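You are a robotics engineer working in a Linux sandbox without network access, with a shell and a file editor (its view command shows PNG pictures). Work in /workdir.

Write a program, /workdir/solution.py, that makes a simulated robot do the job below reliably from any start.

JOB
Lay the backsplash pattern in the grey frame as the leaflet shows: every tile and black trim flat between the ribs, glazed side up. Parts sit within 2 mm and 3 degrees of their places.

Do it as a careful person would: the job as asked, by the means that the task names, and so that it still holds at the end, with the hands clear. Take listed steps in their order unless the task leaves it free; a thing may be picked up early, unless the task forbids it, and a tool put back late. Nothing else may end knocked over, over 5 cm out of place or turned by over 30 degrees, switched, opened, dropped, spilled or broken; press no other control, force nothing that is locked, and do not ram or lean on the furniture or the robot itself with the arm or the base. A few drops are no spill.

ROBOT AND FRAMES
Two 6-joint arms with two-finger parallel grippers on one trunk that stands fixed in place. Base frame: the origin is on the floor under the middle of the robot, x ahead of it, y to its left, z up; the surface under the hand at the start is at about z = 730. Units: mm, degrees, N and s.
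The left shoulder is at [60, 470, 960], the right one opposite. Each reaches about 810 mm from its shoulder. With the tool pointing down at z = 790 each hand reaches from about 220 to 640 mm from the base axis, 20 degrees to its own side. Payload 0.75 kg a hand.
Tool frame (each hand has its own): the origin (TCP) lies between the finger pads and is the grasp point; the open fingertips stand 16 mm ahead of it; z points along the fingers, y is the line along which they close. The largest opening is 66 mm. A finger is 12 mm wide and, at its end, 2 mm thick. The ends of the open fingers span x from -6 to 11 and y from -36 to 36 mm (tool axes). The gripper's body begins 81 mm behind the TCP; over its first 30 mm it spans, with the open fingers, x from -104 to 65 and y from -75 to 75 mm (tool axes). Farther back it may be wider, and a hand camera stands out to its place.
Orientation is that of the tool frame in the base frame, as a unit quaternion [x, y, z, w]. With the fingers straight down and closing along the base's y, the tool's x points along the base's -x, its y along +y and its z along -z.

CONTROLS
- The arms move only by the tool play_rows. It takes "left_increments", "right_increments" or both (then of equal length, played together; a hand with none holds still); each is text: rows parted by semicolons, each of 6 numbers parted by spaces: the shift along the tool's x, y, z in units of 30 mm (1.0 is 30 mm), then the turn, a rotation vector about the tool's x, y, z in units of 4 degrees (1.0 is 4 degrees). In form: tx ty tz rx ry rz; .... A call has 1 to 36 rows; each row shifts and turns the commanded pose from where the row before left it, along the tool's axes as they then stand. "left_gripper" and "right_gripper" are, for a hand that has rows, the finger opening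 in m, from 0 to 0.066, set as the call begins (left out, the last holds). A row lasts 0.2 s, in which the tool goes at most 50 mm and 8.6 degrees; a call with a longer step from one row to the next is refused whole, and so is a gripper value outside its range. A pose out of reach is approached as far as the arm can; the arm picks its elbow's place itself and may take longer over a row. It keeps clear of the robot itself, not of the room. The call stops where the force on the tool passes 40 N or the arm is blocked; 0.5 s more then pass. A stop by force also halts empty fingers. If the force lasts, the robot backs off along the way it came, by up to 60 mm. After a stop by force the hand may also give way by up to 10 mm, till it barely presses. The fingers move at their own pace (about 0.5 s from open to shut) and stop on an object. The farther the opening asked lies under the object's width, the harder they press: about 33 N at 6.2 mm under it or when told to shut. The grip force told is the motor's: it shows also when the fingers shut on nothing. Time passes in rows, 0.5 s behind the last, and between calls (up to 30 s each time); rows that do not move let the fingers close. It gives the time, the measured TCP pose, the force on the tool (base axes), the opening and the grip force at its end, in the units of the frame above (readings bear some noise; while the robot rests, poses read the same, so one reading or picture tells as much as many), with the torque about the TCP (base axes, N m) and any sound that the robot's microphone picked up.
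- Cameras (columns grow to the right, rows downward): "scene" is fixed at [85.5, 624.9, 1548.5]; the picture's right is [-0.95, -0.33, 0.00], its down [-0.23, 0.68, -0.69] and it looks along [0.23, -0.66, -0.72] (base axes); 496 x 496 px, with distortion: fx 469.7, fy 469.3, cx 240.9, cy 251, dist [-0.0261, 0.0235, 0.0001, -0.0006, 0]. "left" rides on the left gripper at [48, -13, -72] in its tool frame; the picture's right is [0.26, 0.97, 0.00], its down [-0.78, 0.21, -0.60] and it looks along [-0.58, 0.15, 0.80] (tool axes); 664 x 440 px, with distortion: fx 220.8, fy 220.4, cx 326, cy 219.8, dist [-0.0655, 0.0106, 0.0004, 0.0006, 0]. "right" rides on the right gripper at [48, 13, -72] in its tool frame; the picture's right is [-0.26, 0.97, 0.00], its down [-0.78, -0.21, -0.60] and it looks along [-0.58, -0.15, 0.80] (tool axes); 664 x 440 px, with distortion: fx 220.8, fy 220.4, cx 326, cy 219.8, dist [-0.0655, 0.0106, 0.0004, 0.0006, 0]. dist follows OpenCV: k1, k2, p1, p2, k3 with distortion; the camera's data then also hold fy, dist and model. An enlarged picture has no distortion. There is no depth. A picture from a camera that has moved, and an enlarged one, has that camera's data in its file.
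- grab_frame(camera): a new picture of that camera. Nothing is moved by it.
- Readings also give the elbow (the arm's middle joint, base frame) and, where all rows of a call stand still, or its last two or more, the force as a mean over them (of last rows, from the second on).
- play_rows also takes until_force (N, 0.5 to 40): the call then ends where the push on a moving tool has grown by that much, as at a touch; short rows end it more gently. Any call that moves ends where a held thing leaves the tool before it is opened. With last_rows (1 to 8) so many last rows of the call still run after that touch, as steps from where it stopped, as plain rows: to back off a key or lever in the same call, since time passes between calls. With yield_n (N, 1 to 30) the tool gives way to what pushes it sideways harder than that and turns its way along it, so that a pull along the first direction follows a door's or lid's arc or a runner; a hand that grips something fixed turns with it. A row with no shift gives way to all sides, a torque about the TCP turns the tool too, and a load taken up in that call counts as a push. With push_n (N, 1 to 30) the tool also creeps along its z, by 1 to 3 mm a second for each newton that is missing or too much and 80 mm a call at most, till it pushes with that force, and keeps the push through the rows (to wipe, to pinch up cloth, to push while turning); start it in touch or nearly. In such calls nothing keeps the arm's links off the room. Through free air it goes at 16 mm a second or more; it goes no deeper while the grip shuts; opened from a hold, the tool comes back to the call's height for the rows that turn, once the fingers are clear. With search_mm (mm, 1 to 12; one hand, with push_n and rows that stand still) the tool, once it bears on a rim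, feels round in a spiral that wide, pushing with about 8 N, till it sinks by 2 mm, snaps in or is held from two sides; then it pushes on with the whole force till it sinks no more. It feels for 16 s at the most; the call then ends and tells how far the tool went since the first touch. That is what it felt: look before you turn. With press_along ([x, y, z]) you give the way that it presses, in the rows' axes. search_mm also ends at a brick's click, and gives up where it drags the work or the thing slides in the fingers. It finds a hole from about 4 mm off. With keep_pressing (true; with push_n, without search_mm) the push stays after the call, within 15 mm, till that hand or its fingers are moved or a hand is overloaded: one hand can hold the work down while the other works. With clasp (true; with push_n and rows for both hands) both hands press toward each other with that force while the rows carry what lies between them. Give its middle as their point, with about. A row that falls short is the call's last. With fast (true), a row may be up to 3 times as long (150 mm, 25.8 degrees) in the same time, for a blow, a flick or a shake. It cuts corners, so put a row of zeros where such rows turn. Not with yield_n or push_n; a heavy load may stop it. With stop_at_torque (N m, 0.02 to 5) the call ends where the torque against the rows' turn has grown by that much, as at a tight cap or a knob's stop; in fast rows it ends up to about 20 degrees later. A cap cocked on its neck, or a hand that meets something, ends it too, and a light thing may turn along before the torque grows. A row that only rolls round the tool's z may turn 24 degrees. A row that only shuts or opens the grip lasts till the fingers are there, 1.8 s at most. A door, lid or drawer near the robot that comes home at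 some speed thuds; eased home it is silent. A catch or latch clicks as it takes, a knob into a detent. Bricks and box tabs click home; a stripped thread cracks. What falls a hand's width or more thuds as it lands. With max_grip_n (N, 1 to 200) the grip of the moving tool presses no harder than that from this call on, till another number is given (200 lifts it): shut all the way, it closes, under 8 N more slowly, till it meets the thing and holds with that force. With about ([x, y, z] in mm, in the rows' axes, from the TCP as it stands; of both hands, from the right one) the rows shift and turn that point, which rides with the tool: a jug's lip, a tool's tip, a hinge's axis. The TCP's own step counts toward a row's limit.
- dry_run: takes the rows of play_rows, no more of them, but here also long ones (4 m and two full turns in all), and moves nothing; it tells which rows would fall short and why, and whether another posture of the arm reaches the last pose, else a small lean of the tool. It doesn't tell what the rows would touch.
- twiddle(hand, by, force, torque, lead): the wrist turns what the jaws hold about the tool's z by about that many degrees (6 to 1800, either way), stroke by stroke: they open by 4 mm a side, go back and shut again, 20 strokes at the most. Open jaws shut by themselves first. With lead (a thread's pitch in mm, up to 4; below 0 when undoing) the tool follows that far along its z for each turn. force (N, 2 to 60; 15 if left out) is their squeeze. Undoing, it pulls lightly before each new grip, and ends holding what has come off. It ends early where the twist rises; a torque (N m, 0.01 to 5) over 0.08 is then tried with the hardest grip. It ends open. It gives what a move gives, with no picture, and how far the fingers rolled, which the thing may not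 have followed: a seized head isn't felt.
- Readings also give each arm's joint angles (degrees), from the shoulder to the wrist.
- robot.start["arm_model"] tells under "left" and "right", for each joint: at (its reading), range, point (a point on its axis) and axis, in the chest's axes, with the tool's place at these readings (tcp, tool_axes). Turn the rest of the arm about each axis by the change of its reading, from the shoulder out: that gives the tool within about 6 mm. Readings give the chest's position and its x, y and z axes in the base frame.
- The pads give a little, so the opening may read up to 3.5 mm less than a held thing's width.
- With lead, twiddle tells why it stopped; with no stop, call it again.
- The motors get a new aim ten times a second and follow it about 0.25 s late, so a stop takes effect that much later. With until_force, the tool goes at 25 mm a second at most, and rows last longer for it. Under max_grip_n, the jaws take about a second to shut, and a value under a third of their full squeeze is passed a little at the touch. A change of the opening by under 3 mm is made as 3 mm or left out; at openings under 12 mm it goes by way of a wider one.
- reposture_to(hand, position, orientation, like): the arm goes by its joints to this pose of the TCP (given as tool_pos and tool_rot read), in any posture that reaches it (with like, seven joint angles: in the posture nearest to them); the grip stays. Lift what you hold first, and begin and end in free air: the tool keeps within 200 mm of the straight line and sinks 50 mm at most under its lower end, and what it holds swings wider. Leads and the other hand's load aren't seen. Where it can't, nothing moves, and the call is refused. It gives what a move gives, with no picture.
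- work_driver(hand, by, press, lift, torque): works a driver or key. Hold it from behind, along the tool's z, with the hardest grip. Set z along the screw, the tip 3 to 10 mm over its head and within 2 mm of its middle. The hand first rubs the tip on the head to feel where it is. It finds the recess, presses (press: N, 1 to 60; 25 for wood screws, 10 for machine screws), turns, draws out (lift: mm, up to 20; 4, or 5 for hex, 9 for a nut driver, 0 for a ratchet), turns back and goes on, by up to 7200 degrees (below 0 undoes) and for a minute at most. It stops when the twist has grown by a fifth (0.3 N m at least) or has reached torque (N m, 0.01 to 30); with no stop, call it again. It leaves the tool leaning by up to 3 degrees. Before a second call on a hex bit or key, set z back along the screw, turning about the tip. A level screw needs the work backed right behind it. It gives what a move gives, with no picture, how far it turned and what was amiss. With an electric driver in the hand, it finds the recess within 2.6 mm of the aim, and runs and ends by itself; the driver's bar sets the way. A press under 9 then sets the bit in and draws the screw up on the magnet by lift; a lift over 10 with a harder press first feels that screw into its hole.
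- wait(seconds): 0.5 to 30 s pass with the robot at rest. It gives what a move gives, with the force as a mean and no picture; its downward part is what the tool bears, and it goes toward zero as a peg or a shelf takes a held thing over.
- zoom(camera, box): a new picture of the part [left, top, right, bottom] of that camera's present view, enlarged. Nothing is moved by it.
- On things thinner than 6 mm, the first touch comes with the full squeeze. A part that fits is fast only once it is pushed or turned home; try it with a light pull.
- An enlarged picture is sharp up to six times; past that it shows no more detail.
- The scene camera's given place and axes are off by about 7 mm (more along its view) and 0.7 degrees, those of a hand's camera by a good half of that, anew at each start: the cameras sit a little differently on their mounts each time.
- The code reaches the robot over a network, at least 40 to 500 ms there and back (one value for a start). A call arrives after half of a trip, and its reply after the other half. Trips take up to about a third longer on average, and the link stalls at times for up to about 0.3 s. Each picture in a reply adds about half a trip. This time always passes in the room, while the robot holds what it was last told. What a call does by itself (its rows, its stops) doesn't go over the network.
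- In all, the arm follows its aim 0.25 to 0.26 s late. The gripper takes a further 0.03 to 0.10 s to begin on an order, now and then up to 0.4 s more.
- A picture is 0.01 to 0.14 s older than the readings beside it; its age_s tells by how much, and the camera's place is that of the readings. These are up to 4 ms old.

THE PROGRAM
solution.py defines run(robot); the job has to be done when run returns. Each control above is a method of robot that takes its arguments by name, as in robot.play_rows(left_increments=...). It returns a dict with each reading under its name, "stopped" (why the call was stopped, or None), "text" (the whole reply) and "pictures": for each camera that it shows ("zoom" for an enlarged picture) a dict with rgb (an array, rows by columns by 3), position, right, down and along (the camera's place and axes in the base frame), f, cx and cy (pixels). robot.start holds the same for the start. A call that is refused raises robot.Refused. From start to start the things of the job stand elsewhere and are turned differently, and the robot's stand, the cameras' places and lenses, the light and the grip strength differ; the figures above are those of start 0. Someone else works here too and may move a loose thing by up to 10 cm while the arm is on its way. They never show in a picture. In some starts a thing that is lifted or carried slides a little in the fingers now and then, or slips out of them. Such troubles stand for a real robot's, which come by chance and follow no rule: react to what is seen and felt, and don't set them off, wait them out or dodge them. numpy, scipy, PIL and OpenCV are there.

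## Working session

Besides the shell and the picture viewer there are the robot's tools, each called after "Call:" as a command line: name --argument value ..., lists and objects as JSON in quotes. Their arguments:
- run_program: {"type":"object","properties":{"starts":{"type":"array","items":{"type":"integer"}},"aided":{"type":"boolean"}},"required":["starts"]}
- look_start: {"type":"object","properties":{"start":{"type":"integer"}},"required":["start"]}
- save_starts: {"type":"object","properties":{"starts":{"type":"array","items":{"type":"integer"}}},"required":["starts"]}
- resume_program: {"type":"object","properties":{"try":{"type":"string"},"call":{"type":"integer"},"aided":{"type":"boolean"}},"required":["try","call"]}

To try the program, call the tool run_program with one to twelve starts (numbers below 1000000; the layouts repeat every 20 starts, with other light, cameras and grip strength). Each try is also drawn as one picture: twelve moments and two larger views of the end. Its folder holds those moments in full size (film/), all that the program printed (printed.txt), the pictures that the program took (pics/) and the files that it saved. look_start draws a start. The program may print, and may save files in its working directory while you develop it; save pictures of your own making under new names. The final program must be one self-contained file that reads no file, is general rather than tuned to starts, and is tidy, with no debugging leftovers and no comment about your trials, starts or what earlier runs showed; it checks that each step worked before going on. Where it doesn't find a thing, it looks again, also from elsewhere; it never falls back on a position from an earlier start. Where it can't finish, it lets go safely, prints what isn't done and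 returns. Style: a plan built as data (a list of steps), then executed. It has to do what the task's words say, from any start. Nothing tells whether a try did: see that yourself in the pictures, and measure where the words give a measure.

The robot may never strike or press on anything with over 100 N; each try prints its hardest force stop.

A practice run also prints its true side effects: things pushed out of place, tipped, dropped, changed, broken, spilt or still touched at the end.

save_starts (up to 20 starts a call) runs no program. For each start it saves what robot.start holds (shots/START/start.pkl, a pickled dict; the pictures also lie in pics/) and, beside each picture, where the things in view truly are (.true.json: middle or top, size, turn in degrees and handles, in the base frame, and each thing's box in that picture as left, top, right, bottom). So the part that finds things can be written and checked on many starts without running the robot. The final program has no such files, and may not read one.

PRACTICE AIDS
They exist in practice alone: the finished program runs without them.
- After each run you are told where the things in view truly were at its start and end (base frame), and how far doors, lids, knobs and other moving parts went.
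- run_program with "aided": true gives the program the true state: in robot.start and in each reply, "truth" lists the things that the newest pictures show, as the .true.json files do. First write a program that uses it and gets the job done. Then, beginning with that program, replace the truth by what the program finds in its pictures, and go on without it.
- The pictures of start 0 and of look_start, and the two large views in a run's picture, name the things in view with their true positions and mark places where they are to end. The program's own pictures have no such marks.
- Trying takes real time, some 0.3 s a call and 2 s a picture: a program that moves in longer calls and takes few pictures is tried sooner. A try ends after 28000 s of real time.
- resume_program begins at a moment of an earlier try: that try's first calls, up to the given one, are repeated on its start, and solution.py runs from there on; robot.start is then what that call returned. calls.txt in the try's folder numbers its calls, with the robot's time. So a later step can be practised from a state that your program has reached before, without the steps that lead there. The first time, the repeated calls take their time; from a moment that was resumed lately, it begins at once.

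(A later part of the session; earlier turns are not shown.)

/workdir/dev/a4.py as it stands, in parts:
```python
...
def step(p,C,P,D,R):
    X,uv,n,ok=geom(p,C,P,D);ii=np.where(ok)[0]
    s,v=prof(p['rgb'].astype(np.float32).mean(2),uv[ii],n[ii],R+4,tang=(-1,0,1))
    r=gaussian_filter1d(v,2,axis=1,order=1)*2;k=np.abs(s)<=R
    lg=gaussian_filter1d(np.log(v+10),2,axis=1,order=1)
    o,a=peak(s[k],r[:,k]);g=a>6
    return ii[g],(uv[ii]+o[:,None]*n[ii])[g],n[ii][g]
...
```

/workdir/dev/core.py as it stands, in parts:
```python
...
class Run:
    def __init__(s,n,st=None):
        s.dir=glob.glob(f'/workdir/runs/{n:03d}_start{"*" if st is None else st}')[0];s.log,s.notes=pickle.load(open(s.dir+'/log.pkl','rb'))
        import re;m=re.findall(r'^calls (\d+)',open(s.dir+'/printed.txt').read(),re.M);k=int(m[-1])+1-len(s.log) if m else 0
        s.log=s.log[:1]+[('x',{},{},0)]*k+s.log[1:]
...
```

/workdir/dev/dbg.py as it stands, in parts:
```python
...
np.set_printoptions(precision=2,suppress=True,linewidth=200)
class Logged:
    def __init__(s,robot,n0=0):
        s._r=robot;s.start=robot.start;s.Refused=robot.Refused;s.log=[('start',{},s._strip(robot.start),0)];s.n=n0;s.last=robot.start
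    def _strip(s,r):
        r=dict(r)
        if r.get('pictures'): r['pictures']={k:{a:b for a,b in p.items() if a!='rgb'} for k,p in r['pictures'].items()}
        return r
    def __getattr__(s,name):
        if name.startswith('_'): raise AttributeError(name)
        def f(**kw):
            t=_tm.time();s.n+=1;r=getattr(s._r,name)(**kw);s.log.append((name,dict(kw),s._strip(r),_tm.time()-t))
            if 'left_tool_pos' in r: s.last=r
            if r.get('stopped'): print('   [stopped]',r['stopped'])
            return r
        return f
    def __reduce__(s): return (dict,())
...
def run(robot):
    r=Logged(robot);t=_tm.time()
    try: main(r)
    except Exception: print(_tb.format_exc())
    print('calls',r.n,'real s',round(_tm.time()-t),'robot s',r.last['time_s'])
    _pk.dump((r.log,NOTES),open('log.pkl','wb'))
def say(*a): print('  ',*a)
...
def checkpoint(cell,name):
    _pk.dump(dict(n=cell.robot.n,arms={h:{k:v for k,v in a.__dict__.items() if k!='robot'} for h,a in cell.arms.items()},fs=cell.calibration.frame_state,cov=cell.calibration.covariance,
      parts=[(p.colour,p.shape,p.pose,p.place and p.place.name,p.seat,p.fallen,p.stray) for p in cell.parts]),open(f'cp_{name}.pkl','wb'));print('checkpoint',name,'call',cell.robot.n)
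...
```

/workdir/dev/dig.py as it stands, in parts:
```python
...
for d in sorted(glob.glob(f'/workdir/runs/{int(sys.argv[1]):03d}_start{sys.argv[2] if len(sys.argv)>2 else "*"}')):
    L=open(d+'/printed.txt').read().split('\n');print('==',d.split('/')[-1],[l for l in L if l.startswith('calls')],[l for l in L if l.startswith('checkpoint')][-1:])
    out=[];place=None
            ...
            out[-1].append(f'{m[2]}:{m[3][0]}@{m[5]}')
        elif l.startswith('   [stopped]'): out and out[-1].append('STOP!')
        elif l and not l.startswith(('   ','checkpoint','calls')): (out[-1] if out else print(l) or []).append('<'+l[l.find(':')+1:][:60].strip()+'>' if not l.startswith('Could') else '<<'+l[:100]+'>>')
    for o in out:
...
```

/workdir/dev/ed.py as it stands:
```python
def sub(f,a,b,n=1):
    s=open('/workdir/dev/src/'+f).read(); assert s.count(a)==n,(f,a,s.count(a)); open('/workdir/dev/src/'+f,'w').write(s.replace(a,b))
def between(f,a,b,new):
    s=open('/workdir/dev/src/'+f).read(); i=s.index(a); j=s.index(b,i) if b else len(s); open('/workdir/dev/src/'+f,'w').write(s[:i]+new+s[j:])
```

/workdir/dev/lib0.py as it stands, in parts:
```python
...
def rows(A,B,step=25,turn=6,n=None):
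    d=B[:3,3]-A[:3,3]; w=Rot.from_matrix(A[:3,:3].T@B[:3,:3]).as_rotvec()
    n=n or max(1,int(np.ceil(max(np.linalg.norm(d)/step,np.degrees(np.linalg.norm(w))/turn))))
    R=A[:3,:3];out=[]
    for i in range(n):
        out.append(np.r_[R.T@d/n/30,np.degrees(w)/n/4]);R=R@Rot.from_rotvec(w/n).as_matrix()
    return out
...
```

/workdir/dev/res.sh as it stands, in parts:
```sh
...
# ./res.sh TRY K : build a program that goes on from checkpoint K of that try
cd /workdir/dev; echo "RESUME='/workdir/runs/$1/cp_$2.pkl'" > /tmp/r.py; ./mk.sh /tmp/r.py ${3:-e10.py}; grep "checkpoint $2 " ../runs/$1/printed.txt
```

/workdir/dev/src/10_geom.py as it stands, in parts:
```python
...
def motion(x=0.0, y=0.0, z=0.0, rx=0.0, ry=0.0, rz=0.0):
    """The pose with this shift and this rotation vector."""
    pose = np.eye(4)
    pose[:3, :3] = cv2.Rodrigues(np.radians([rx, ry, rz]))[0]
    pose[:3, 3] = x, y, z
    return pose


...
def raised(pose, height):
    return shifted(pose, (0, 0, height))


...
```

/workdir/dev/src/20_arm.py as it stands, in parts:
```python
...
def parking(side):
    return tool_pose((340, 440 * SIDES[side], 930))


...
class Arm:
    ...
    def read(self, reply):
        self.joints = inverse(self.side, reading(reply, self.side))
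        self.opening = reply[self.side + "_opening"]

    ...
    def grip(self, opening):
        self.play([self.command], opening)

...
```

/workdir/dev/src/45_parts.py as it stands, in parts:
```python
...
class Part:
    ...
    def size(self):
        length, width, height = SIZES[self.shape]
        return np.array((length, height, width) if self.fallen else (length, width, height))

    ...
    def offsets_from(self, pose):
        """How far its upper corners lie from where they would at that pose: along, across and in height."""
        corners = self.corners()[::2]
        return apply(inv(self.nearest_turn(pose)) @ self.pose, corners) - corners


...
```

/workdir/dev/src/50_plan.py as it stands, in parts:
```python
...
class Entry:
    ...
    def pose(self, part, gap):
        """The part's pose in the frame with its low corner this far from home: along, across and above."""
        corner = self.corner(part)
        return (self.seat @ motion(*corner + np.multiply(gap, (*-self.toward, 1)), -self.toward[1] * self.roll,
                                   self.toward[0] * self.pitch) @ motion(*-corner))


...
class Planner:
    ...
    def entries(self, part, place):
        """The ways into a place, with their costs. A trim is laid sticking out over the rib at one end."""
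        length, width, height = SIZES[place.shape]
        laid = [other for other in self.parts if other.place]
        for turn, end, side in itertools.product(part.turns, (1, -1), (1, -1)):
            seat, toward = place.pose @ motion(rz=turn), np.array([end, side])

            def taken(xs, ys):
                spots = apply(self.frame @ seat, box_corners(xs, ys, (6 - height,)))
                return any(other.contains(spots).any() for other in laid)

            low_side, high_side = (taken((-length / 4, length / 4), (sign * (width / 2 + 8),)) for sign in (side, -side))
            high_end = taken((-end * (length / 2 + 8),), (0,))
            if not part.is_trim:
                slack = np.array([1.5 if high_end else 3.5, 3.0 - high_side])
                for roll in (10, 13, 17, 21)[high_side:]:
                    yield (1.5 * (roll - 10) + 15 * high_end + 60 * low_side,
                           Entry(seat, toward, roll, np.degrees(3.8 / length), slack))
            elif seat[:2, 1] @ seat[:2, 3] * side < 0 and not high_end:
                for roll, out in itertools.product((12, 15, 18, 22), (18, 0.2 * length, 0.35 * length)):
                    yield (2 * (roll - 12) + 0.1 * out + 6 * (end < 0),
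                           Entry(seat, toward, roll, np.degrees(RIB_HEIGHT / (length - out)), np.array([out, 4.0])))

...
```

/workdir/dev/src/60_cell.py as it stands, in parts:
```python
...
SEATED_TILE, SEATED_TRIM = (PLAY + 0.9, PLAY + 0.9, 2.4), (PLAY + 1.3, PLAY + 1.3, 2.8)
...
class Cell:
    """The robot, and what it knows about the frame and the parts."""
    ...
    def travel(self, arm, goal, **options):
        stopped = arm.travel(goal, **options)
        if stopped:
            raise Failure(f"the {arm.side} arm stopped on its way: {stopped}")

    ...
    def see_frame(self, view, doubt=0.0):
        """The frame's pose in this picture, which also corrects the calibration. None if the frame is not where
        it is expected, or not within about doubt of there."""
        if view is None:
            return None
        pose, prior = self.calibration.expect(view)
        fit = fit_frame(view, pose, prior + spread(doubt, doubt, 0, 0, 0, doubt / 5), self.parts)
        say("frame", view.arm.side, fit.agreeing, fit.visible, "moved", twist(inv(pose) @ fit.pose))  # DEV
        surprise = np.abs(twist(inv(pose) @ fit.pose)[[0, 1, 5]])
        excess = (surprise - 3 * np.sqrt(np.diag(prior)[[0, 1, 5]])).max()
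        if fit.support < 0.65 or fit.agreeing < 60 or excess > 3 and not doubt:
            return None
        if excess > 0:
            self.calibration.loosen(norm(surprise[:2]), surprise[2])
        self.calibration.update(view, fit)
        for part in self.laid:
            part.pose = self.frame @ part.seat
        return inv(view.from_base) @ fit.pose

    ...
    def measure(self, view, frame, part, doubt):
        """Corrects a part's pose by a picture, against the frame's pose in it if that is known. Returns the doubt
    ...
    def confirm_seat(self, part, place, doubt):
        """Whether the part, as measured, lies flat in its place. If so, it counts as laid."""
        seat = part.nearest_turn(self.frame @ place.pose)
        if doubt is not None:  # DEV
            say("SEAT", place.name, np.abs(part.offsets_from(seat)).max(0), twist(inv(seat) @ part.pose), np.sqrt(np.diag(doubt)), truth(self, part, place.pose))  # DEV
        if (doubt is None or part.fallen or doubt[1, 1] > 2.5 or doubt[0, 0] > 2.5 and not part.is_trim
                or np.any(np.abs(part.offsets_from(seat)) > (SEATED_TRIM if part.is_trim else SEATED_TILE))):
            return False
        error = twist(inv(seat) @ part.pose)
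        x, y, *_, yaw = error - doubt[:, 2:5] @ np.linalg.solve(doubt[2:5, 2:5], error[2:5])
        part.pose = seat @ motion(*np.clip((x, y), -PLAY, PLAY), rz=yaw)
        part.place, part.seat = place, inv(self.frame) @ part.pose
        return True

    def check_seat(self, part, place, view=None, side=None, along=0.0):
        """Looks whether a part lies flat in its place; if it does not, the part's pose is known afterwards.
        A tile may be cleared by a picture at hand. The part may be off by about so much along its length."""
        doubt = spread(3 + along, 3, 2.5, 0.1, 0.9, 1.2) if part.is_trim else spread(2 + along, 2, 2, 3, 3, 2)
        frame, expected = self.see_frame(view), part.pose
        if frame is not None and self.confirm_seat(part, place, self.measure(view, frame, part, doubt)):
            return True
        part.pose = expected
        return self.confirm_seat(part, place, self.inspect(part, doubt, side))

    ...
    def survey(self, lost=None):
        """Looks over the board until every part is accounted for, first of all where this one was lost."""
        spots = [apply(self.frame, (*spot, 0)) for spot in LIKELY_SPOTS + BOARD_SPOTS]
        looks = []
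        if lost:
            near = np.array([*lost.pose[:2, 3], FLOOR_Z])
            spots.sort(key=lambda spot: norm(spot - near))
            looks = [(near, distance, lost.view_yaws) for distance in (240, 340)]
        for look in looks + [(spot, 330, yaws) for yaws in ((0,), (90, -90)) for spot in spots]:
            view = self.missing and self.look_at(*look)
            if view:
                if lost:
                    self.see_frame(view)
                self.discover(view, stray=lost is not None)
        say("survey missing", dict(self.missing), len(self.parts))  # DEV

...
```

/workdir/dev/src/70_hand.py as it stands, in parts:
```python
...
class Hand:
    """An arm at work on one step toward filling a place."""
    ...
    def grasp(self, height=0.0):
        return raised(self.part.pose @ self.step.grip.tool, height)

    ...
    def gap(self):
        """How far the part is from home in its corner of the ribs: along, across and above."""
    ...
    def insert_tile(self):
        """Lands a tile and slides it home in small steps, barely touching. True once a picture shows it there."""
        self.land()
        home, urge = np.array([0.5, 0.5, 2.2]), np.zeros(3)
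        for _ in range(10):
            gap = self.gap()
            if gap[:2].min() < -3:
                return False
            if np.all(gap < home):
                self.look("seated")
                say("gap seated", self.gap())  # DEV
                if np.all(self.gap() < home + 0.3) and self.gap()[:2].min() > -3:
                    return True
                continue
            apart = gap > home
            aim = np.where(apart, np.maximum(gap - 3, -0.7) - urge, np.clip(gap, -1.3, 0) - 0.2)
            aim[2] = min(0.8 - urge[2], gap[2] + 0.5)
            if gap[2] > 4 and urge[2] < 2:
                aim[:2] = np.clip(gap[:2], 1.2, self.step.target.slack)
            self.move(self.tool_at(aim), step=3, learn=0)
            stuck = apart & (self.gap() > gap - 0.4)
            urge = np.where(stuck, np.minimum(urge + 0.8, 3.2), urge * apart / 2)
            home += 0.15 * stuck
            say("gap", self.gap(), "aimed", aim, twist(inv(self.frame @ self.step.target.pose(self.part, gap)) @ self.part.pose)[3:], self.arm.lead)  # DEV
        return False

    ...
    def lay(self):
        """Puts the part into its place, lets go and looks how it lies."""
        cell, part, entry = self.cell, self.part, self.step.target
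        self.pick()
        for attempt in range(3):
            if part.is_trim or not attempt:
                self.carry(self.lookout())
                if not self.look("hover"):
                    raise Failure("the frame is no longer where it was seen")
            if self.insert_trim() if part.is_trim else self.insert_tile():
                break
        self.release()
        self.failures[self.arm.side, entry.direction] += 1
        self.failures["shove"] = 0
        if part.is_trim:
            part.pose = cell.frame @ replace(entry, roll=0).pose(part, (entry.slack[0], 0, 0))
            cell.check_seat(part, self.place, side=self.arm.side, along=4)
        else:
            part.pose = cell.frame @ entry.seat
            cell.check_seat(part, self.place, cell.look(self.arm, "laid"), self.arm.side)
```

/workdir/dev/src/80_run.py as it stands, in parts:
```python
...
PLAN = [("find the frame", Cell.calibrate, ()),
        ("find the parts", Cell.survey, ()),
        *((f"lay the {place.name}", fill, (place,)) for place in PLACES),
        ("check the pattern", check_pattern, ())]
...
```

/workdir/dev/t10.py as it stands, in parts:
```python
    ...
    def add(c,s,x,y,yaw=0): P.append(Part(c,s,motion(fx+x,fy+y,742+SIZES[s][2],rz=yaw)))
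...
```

```bash
cd /workdir/dev; python3 - <<'E'
from ed import *
sub('60_cell.py','''        if fit.support < 0.65 or fit.agreeing < 60 or excess > 3 and not doubt:
''','''        if fit.support < 0.65 or fit.agreeing < 60 or not doubt and excess > (3 if norm(pose[:3, 3]) < 330 else 0):
''')
sub('60_cell.py','''            if view:
                if lost:
                    self.see_frame(view)
                self.discover''','''            if view:
                self.discover''')
sub('60_cell.py','''        if doubt is not None:  # DEV
            say("SEAT"''','''        say("SEAT"''')
sub('60_cell.py','''        if (doubt is None or part.fallen or doubt[1, 1] > 2.5 or doubt[0, 0] > 2.5 and not part.is_trim
                or np.any(np.abs(part.offsets_from(seat)) > (SEATED_TRIM if part.is_trim else SEATED_TILE))):
''','''        if part.fallen or np.any(np.abs(part.offsets_from(seat)) > (SEATED_TRIM if part.is_trim else SEATED_TILE)):
''')
sub('60_cell.py','''        if frame is not None and self.confirm_seat(part, place, self.measure(view, frame, part, doubt)):
            return True
''','''        left = None if frame is None else self.measure(view, frame, part, doubt)
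        if left is not None and max(left[0, 0], left[1, 1]) < 2.5 and self.confirm_seat(part, place, left):
            return True
''')
sub('70_hand.py','return raised(self.part.pose @ self.step.grip.tool, height)','return self.part.pose @ motion(z=height) @ self.step.grip.tool')
sub('70_hand.py','aim[2] = min(0.8 - urge[2], gap[2] + 0.5)','aim[2] = min(0.8 - urge[2], max(gap[2], -1) + 0.5)')
E
awk '/STEP green long tile at row 3, column 4/{f=1} /checkpoint 14/{f=0} f' ../runs/022_start1/printed.txt | sed 's/np.float[0-9]*//g' | cut -c1-170 | head -100
```

```text
   STEP green long tile at row 3, column 4 lay left 8/0/0/5.0 call 420 (array([1, 1]), 21, 0, (3.5))
   part 132 132 moved [ 1.14  0.54 -1.32 -0.02  0.28 -0.59] 397.0
   part 132 132 moved [-0.3  -0.06 -0.27 -0.12 -0.05  0.02] 531.0
   grasp miss [-0.37  0.01  0.55  0.05  0.03 -0.37]
   held 112 112 moved [ 0.04 -0.07 -0.34 -0.12 -0.35 -0.15] 44.1
   held 92 92 moved [ 0.02 -0.   -0.14  0.38 -0.01  0.08] 44.1
   frame left 469 469 moved [-0.19 -0.01 -0.06 -0.   -0.06  0.05]
   gap above [4.   1.2  5.02]
   held 111 111 moved [ 0.01 -0.02  0.1   0.29  0.    0.03] 44.1
   frame left 439 443 moved [-0.14 -0.01 -0.01 -0.03 -0.04  0.03]
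   gap landed [3.48 4.62 0.68] [ 0.01  0.07 -0.18] [ 0.09 -0.5  -0.89  0.13 -0.3   0.  ]
   gap [3.3  3.96 0.91] aimed [0.48 1.62 0.8 ] [ 0.13  0.2  -0.27] [ 0.51 -2.46  0.22 -0.29 -0.59  0.46]
   gap [2.32 2.98 1.2 ] aimed [-0.5   0.96  0.8 ] [ 0.03  0.08 -0.3 ] [ 0.5  -2.27 -0.26 -0.25 -0.28  0.36]
   gap [-0.6   3.18  1.75] aimed [-1.08 -0.02  0.8 ] [-0.42 -0.06 -0.35] [ 0.33 -0.42 -0.93  0.08  0.25  0.05]
   gap [-0.04  2.55  2.15] aimed [-0.8  -0.62  0.8 ] [-0.19 -0.28 -0.27] [ 0.49 -2.41  0.2   0.3   0.23 -0.07]
   gap [2.14 2.41 3.08] aimed [-0.24 -0.85  0.8 ] [-0.29  0.08 -0.43] [ 0.46 -2.13 -0.14  0.04  0.09  0.1 ]
   gap [2.83 2.39 2.96] aimed [-0.7  -1.79  0.8 ] [-0.2   0.05 -0.2 ] [ 0.65 -0.19  0.05  0.52  0.07  0.03]
   gap [3.09 4.01 1.08] aimed [-0.97 -2.61  0.  ] [-0.52  0.09 -0.56] [ 0.75 -0.4   0.16  0.17 -0.05  0.18]
   gap [1.26 3.64 1.19] aimed [-1.51 -1.79  0.4 ] [-0.17 -0.13 -0.47] [ 0.73 -0.56 -0.65  0.33  0.1  -0.04]
   gap [3.07 2.67 3.02] aimed [-1.5  -2.56  0.8 ] [-0.27  0.12 -0.66] [ 0.74 -2.11 -0.21 -0.02  0.28  0.16]
   gap [2.57 2.63 3.21] aimed [-1.53 -1.93  0.8 ] [-0.16 -0.   -0.56] [ 0.73 -0.03 -1.37  0.48  0.19 -0.26]
   gap above [0.9  1.73 8.42]
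   held 93 93 moved [-0.04  0.02  0.14 -0.12  0.17 -0.02] 44.1
   frame left 436 441 moved [-0.37  0.05  0.06 -0.03 -0.06  0.01]
   gap landed [1.96 2.8  1.62] [-0.22 -0.13 -0.03] [ 0.04 -0.29 -0.39 -0.39  0.09  0.41]
   gap [2.68 3.18 1.4 ] aimed [-0.7 -0.2  0.8] [ 0.02  0.16 -0.31] [ 0.6  -0.49 -0.62 -0.28 -0.07  0.51]
   gap [1.93 3.2  1.57] aimed [-1.12 -0.62  0.8 ] [-0.3  -0.08 -0.38] [ 0.6  -2.19 -0.58 -0.12  0.32  0.33]
   gap [1.53 2.53 2.41] aimed [-1.1 -1.4  0.8] [ 0.04 -0.05 -0.46] [ 0.65 -0.5  -0.44  0.   -0.07  0.56]
   gap [1.57 2.54 2.41] aimed [-0.9  -1.27  0.8 ] [-0.17  0.18 -0.55] [ 0.5  -2.4   0.08 -0.02 -0.4   0.07]
   gap [1.35 2.2  2.32] aimed [-1.7  -2.06  0.  ] [-0.22 -0.13 -0.03] [ 0.69 -0.32 -0.11  0.11 -0.1   0.37]
   gap [1.46 3.16 1.7 ] aimed [-2.5 -3.1 -0.8] [-0.27 -0.04 -0.6 ] [ 0.82 -0.4   0.04 -0.25 -0.01  0.46]
   gap [1.59 3.33 1.84] aimed [-3.3  -3.04  0.8 ] [-0.25 -0.01 -0.82] [ 0.87 -0.39 -0.94 -0.2   0.52  0.17]
   gap [1.58 2.91 1.77] aimed [-3.9  -2.87  0.8 ] [-0.3   0.03 -0.36] [ 0.88 -0.25 -1.14  0.33  0.57  0.03]
   gap [0.47 3.23 2.12] aimed [-3.9  -1.69  0.8 ] [-0.26 -0.14 -0.73] [ 0.78 -0.08 -1.47  0.3   0.83  0.17]
   gap [1.46 2.28 3.74] aimed [-0.2  -2.17  0.8 ] [-0.3  -0.32 -0.31] [ 0.62 -2.25 -0.05  0.12  0.05  0.08]
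   gap above [ 1.96  2.62 10.95]
   held 100 100 moved [-0.   -0.04  0.07 -0.15  0.07 -0.09] 44.1
   frame left 441 442 moved [-0.19 -0.25 -0.19 -0.02 -0.01  0.05]
   gap landed [3.16 2.69 1.78] [-0.37 -0.07 -0.28] [ 0.06 -0.12 -1.1  -0.12  0.32  0.14]
   gap [3.69 2.9  1.24] aimed [ 0.16 -0.31  0.8 ] [-0.29 -0.12  0.07] [ 0.64 -0.13 -1.2   0.11  0.68  0.47]
   gap [3.69 3.47 1.15] aimed [-0.11 -0.9   0.8 ] [-0.12  0.22 -0.55] [ 0.63 -0.46 -0.5   0.3   0.02  0.24]
   gap [3.73 3.39 1.14] aimed [-0.91 -1.13  0.8 ] [-0.14  0.2  -0.44] [ 0.72 -0.37 -0.73  0.24  0.16 -0.01]
   gap [1.93 3.21 1.56] aimed [-1.67 -2.01  0.8 ] [-0.22  0.23 -0.67] [ 0.64 -0.54 -0.37  0.36 -0.04  0.11]
   gap [0.96 2.07 2.79] aimed [-1.9  -2.99  0.8 ] [-0.26  0.15 -0.23] [ 0.61 -2.66  0.53  0.23 -0.4   0.23]
   gap [1.21 1.9  3.44] aimed [-1.3 -2.3  0.8] [ 0.01 -0.02 -0.48] [ 0.64 -2.51  0.35 -0.13 -0.41  0.61]
   gap [0.95 3.05 3.08] aimed [-2.1 -3.1  0. ] [-0.7   0.17 -0.48] [ 0.57 -0.33  0.09  0.35  0.06  0.09]
   gap [1.03 0.88 4.48] aimed [-0.2  -3.15 -0.8 ] [-0.36 -0.08 -0.28] [ 0.47 -2.23  0.25  0.16 -0.34  0.12]
   gap [-0.14  2.08  3.32] aimed [-0.2 -0.2 -1.6] [-0.41  0.09  0.1 ] [ 0.19 -0.21 -0.1   0.39 -0.47  0.14]
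   gap [-0.29  3.94  3.12] aimed [-0.34 -0.7  -0.4 ] [-0.63 -0.35 -0.11] [ 0.45 -0.2   0.28  0.19  0.22  0.68]
   frame left 625 626 moved [ 0.18  0.22  0.34 -0.06 -0.13 -0.01]
   locate long [((3.0), 128, 128, 0)] [ 0.83 -2.83  2.52 -5.8   0.76  1.  ]
   SEAT green long tile at row 3, column 4 [1.26 3.75 5.46] [ 0.85 -2.85  2.53 -5.8   0.76  1.  ] [0.42 0.43 0.59 1.79 0.6  0.23] TRUE [ 1. -4.  3.] yaw 1 tilt 7 frame [5
   frame left 761 761 moved [-0.51  0.42 -0.6   0.06  0.11 -0.1 ]
   locate long [((3.0), 132, 132, 0)] [ 0.24 -2.78  2.87 -6.51  0.38  1.11]
   frame left 908 952 moved [-0.62  0.39 -0.37  0.03  0.38 -0.12]
   locate long [((3.0), 128, 128, 0)] [-0.83 -0.08  0.05 -0.28 -0.49 -0.02]
   SEAT green long tile at row 3, column 4 [0.95 3.92 5.2 ] [-0.5  -2.84  2.5  -6.79 -0.12  1.12] [0.51 0.42 0.36 0.49 0.21 0.19] TRUE [ 1. -4.  3.] yaw 1 tilt 7 frame [5
   STEP green long tile at row 3, column 4 shove right 20/0/-34.5/7.0 call 490 7.091535455927293
   frame right 543 552 moved [-0.38  0.74 -0.04 -0.19 -0.15 -0.16]
   grasp miss [ 0.36 -1.01 -0.62  0.39 -0.07  0.26]
   shoved [ 4.26 -1.53  0.65] [ 0.24 -0.81 -0.16  0.49 -0.42 -0.58]
   frame right 693 693 moved [ 0.42 -0.25 -0.49  0.02  0.05  0.03]
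   locate long [((3.0), 107, 107, 0)] [ 0.01  0.51  0.21  0.12  0.63 -0.17]
   frame right 724 822 moved [ 0.08 -0.7  -0.61 -0.05  0.41  0.04]
   locate long [((3.0), 100, 100, 0)] [-0.83  0.21 -0.16 -0.21 -0.97  0.03]
   SEAT green long tile at row 3, column 4 [0.96 0.69 0.48] [-0.89  0.56 -0.17 -0.09 -0.34 -0.16] [0.51 0.42 0.37 0.56 0.22 0.21] TRUE [0. 0. 0.] yaw 0 tilt 0 frame [504.
```

```bash
cd /workdir/dev; python3 - <<'E'
from ed import *
sub('50_plan.py','60 * low_side','130 * low_side')
sub('70_hand.py','for attempt in range(3):\n            if part.is_trim','for attempt in range(2):\n            if part.is_trim')
s=open('dbg.py').read()
s=s.replace("class Logged:","""import builtins as _b, re as _re
_F=[]
def print(*a):
    if not _F: _F.append(open('dbg.txt','w',buffering=1))
    _F[0].write(_re.sub(r'np.float\\d+','',' '.join(map(str,a)))+'\\n')
class Logged:
    drop=None""")
s=s.replace("""            t=_tm.time();s.n+=1;""","""            if name=='play_rows' and s.drop:
                (side,frac,op),s.drop=s.drop,None;key=side+'_increments';rows=kw[key].split(';');k=int(frac*(len(rows)-2))+1
                if len(rows)>2:
                    r=f(**{**kw,key:';'.join(rows[:k])})
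                    if r['stopped']: return r
                    r=dict(f(**{key:';'.join(rows[k:k+2]),side+'_gripper':min(op,66)/1000}));r['stopped']='INJECTED drop';return r
            t=_tm.time();s.n+=1;""")
s=s.replace("    print('calls',r.n,","    _b.print('calls',r.n,'s',round(_tm.time()-t));print('calls',r.n,")
open('dbg.py','w').write(s)
for f in ('core.py','dig.py','res.sh'):
    s=open(f).read().replace("s.dir+'/printed.txt'","(glob.glob(s.dir+'/dbg.txt')+[s.dir+'/printed.txt'])[0]").replace("open(d+'/printed.txt')","open((glob.glob(d+'/dbg.txt')+[d+'/printed.txt'])[0])").replace('../runs/$1/printed.txt','../runs/$1/*.txt -h');open(f,'w').write(s)
E
cat > e30.py <<'E'

_carry=Hand.carry;DROPPED=set();RNG=[];P_TILE,P_TRIM=0.3,0.6
def carry(self,goal):
    if not RNG: RNG.append(np.random.default_rng(int(self.cell.robot.start['pictures']['left']['rgb'].sum())))
    if self.place.name not in DROPPED and RNG[0].random()<(P_TRIM if self.part.is_trim else P_TILE):
        DROPPED.add(self.place.name);self.cell.robot.drop=(self.arm.side,RNG[0].random(),self.part.size[1]+14)
    _carry(self,goal)
Hand.carry=carry
def main(robot):
    cell=Cell(robot);bad=0
    for number,(name,action,arguments) in enumerate(PLAN):
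        try:
            action(cell,*arguments);checkpoint(cell,number)
        except (Failure,robot.Refused) as f:
            print('Could not',name,f);bad+=1
            if bad>2: break
        except StopIteration: break
    for arm in cell.arms.values(): arm.travel(parking(arm.side))
E
sed -i "s/        elif l.startswith('   \[stopped\]'): out and out\[-1\].append('STOP!')/        elif l.startswith('   [stopped]'): out and out[-1].append('SLIP!' if 'held thing' in l else 'STOP!')/; s/l\[l.find(':')+1:\]\[:60\].strip()/('drop' if 'INJECTED' in l else 'slip' if 'held thing' in l or 'on its way: stopped in row' in l and 'force' not in l else l[l.find(':')+1:][:60].strip())/" dig.py
./mk.sh e30.py; python3 t10.py "[(505,-10),(555,90)]" 2>&1 | tail -50 | cut -c1-150
```

```text
== 505 -10
hhhhfar trim    0.4s  | lay r 8/0/-30/6.5 c58 e81 roll 15 out 112 q [ 59.  47. -59.] | shove r 20/-12/-172/11.0 c27 e73 by 115
left trim   0.8s  | put_down r 8/0/-25/11.0 c97 e98 at [-72.  24.  32.  90.] | lay l 0/0/-30/6.5 c29 e51 roll 12 out 18 q [ 52.  60. -45.] | shove l 2
right trim  0.2s  | lay r 0/0/0/6.5 c18 e76 roll 12 out 18 q [54. 55. 41.] | shove r 20/0/-106/11.0 c12 e109 by 22
near trim   0.2s  | lay r 0/0/0/6.5 c23 e72 roll 12 out 64 q [ 54.  57. -46.] | shove r 20/0/-172/11.0 c14 e115 by 68
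total 8
== 555 90
hhhhhhhfar trim    0.5s  | lay l 0/0/-30/6.5 c62 e83 roll 22 out 112 q [58. 50. 58.] | shove l -20/-12/172/11.0 c35 e57 by -115
left trim   1.2s  | put_down r 35/0/-25/11.0 c129 e92 at [-72. -24.  32.  90.] | lay l 0/0/-30/6.5 c28 e52 roll 12 out 18 q [ 48.  68. -35.] | shove l
right trim  0.3s  | lay r 16/0/-30/6.5 c54 e67 roll 12 out 66 q [58. 50. 56.] | shove r 20/0/-106/11.0 c12 e85 by 70
near trim   0.2s  | lay l 0/0/0/6.5 c24 e86 roll 12 out 18 q [57. 50. 51.] | shove l -20/0/172/11.0 c15 e107 by -22
total 13
```

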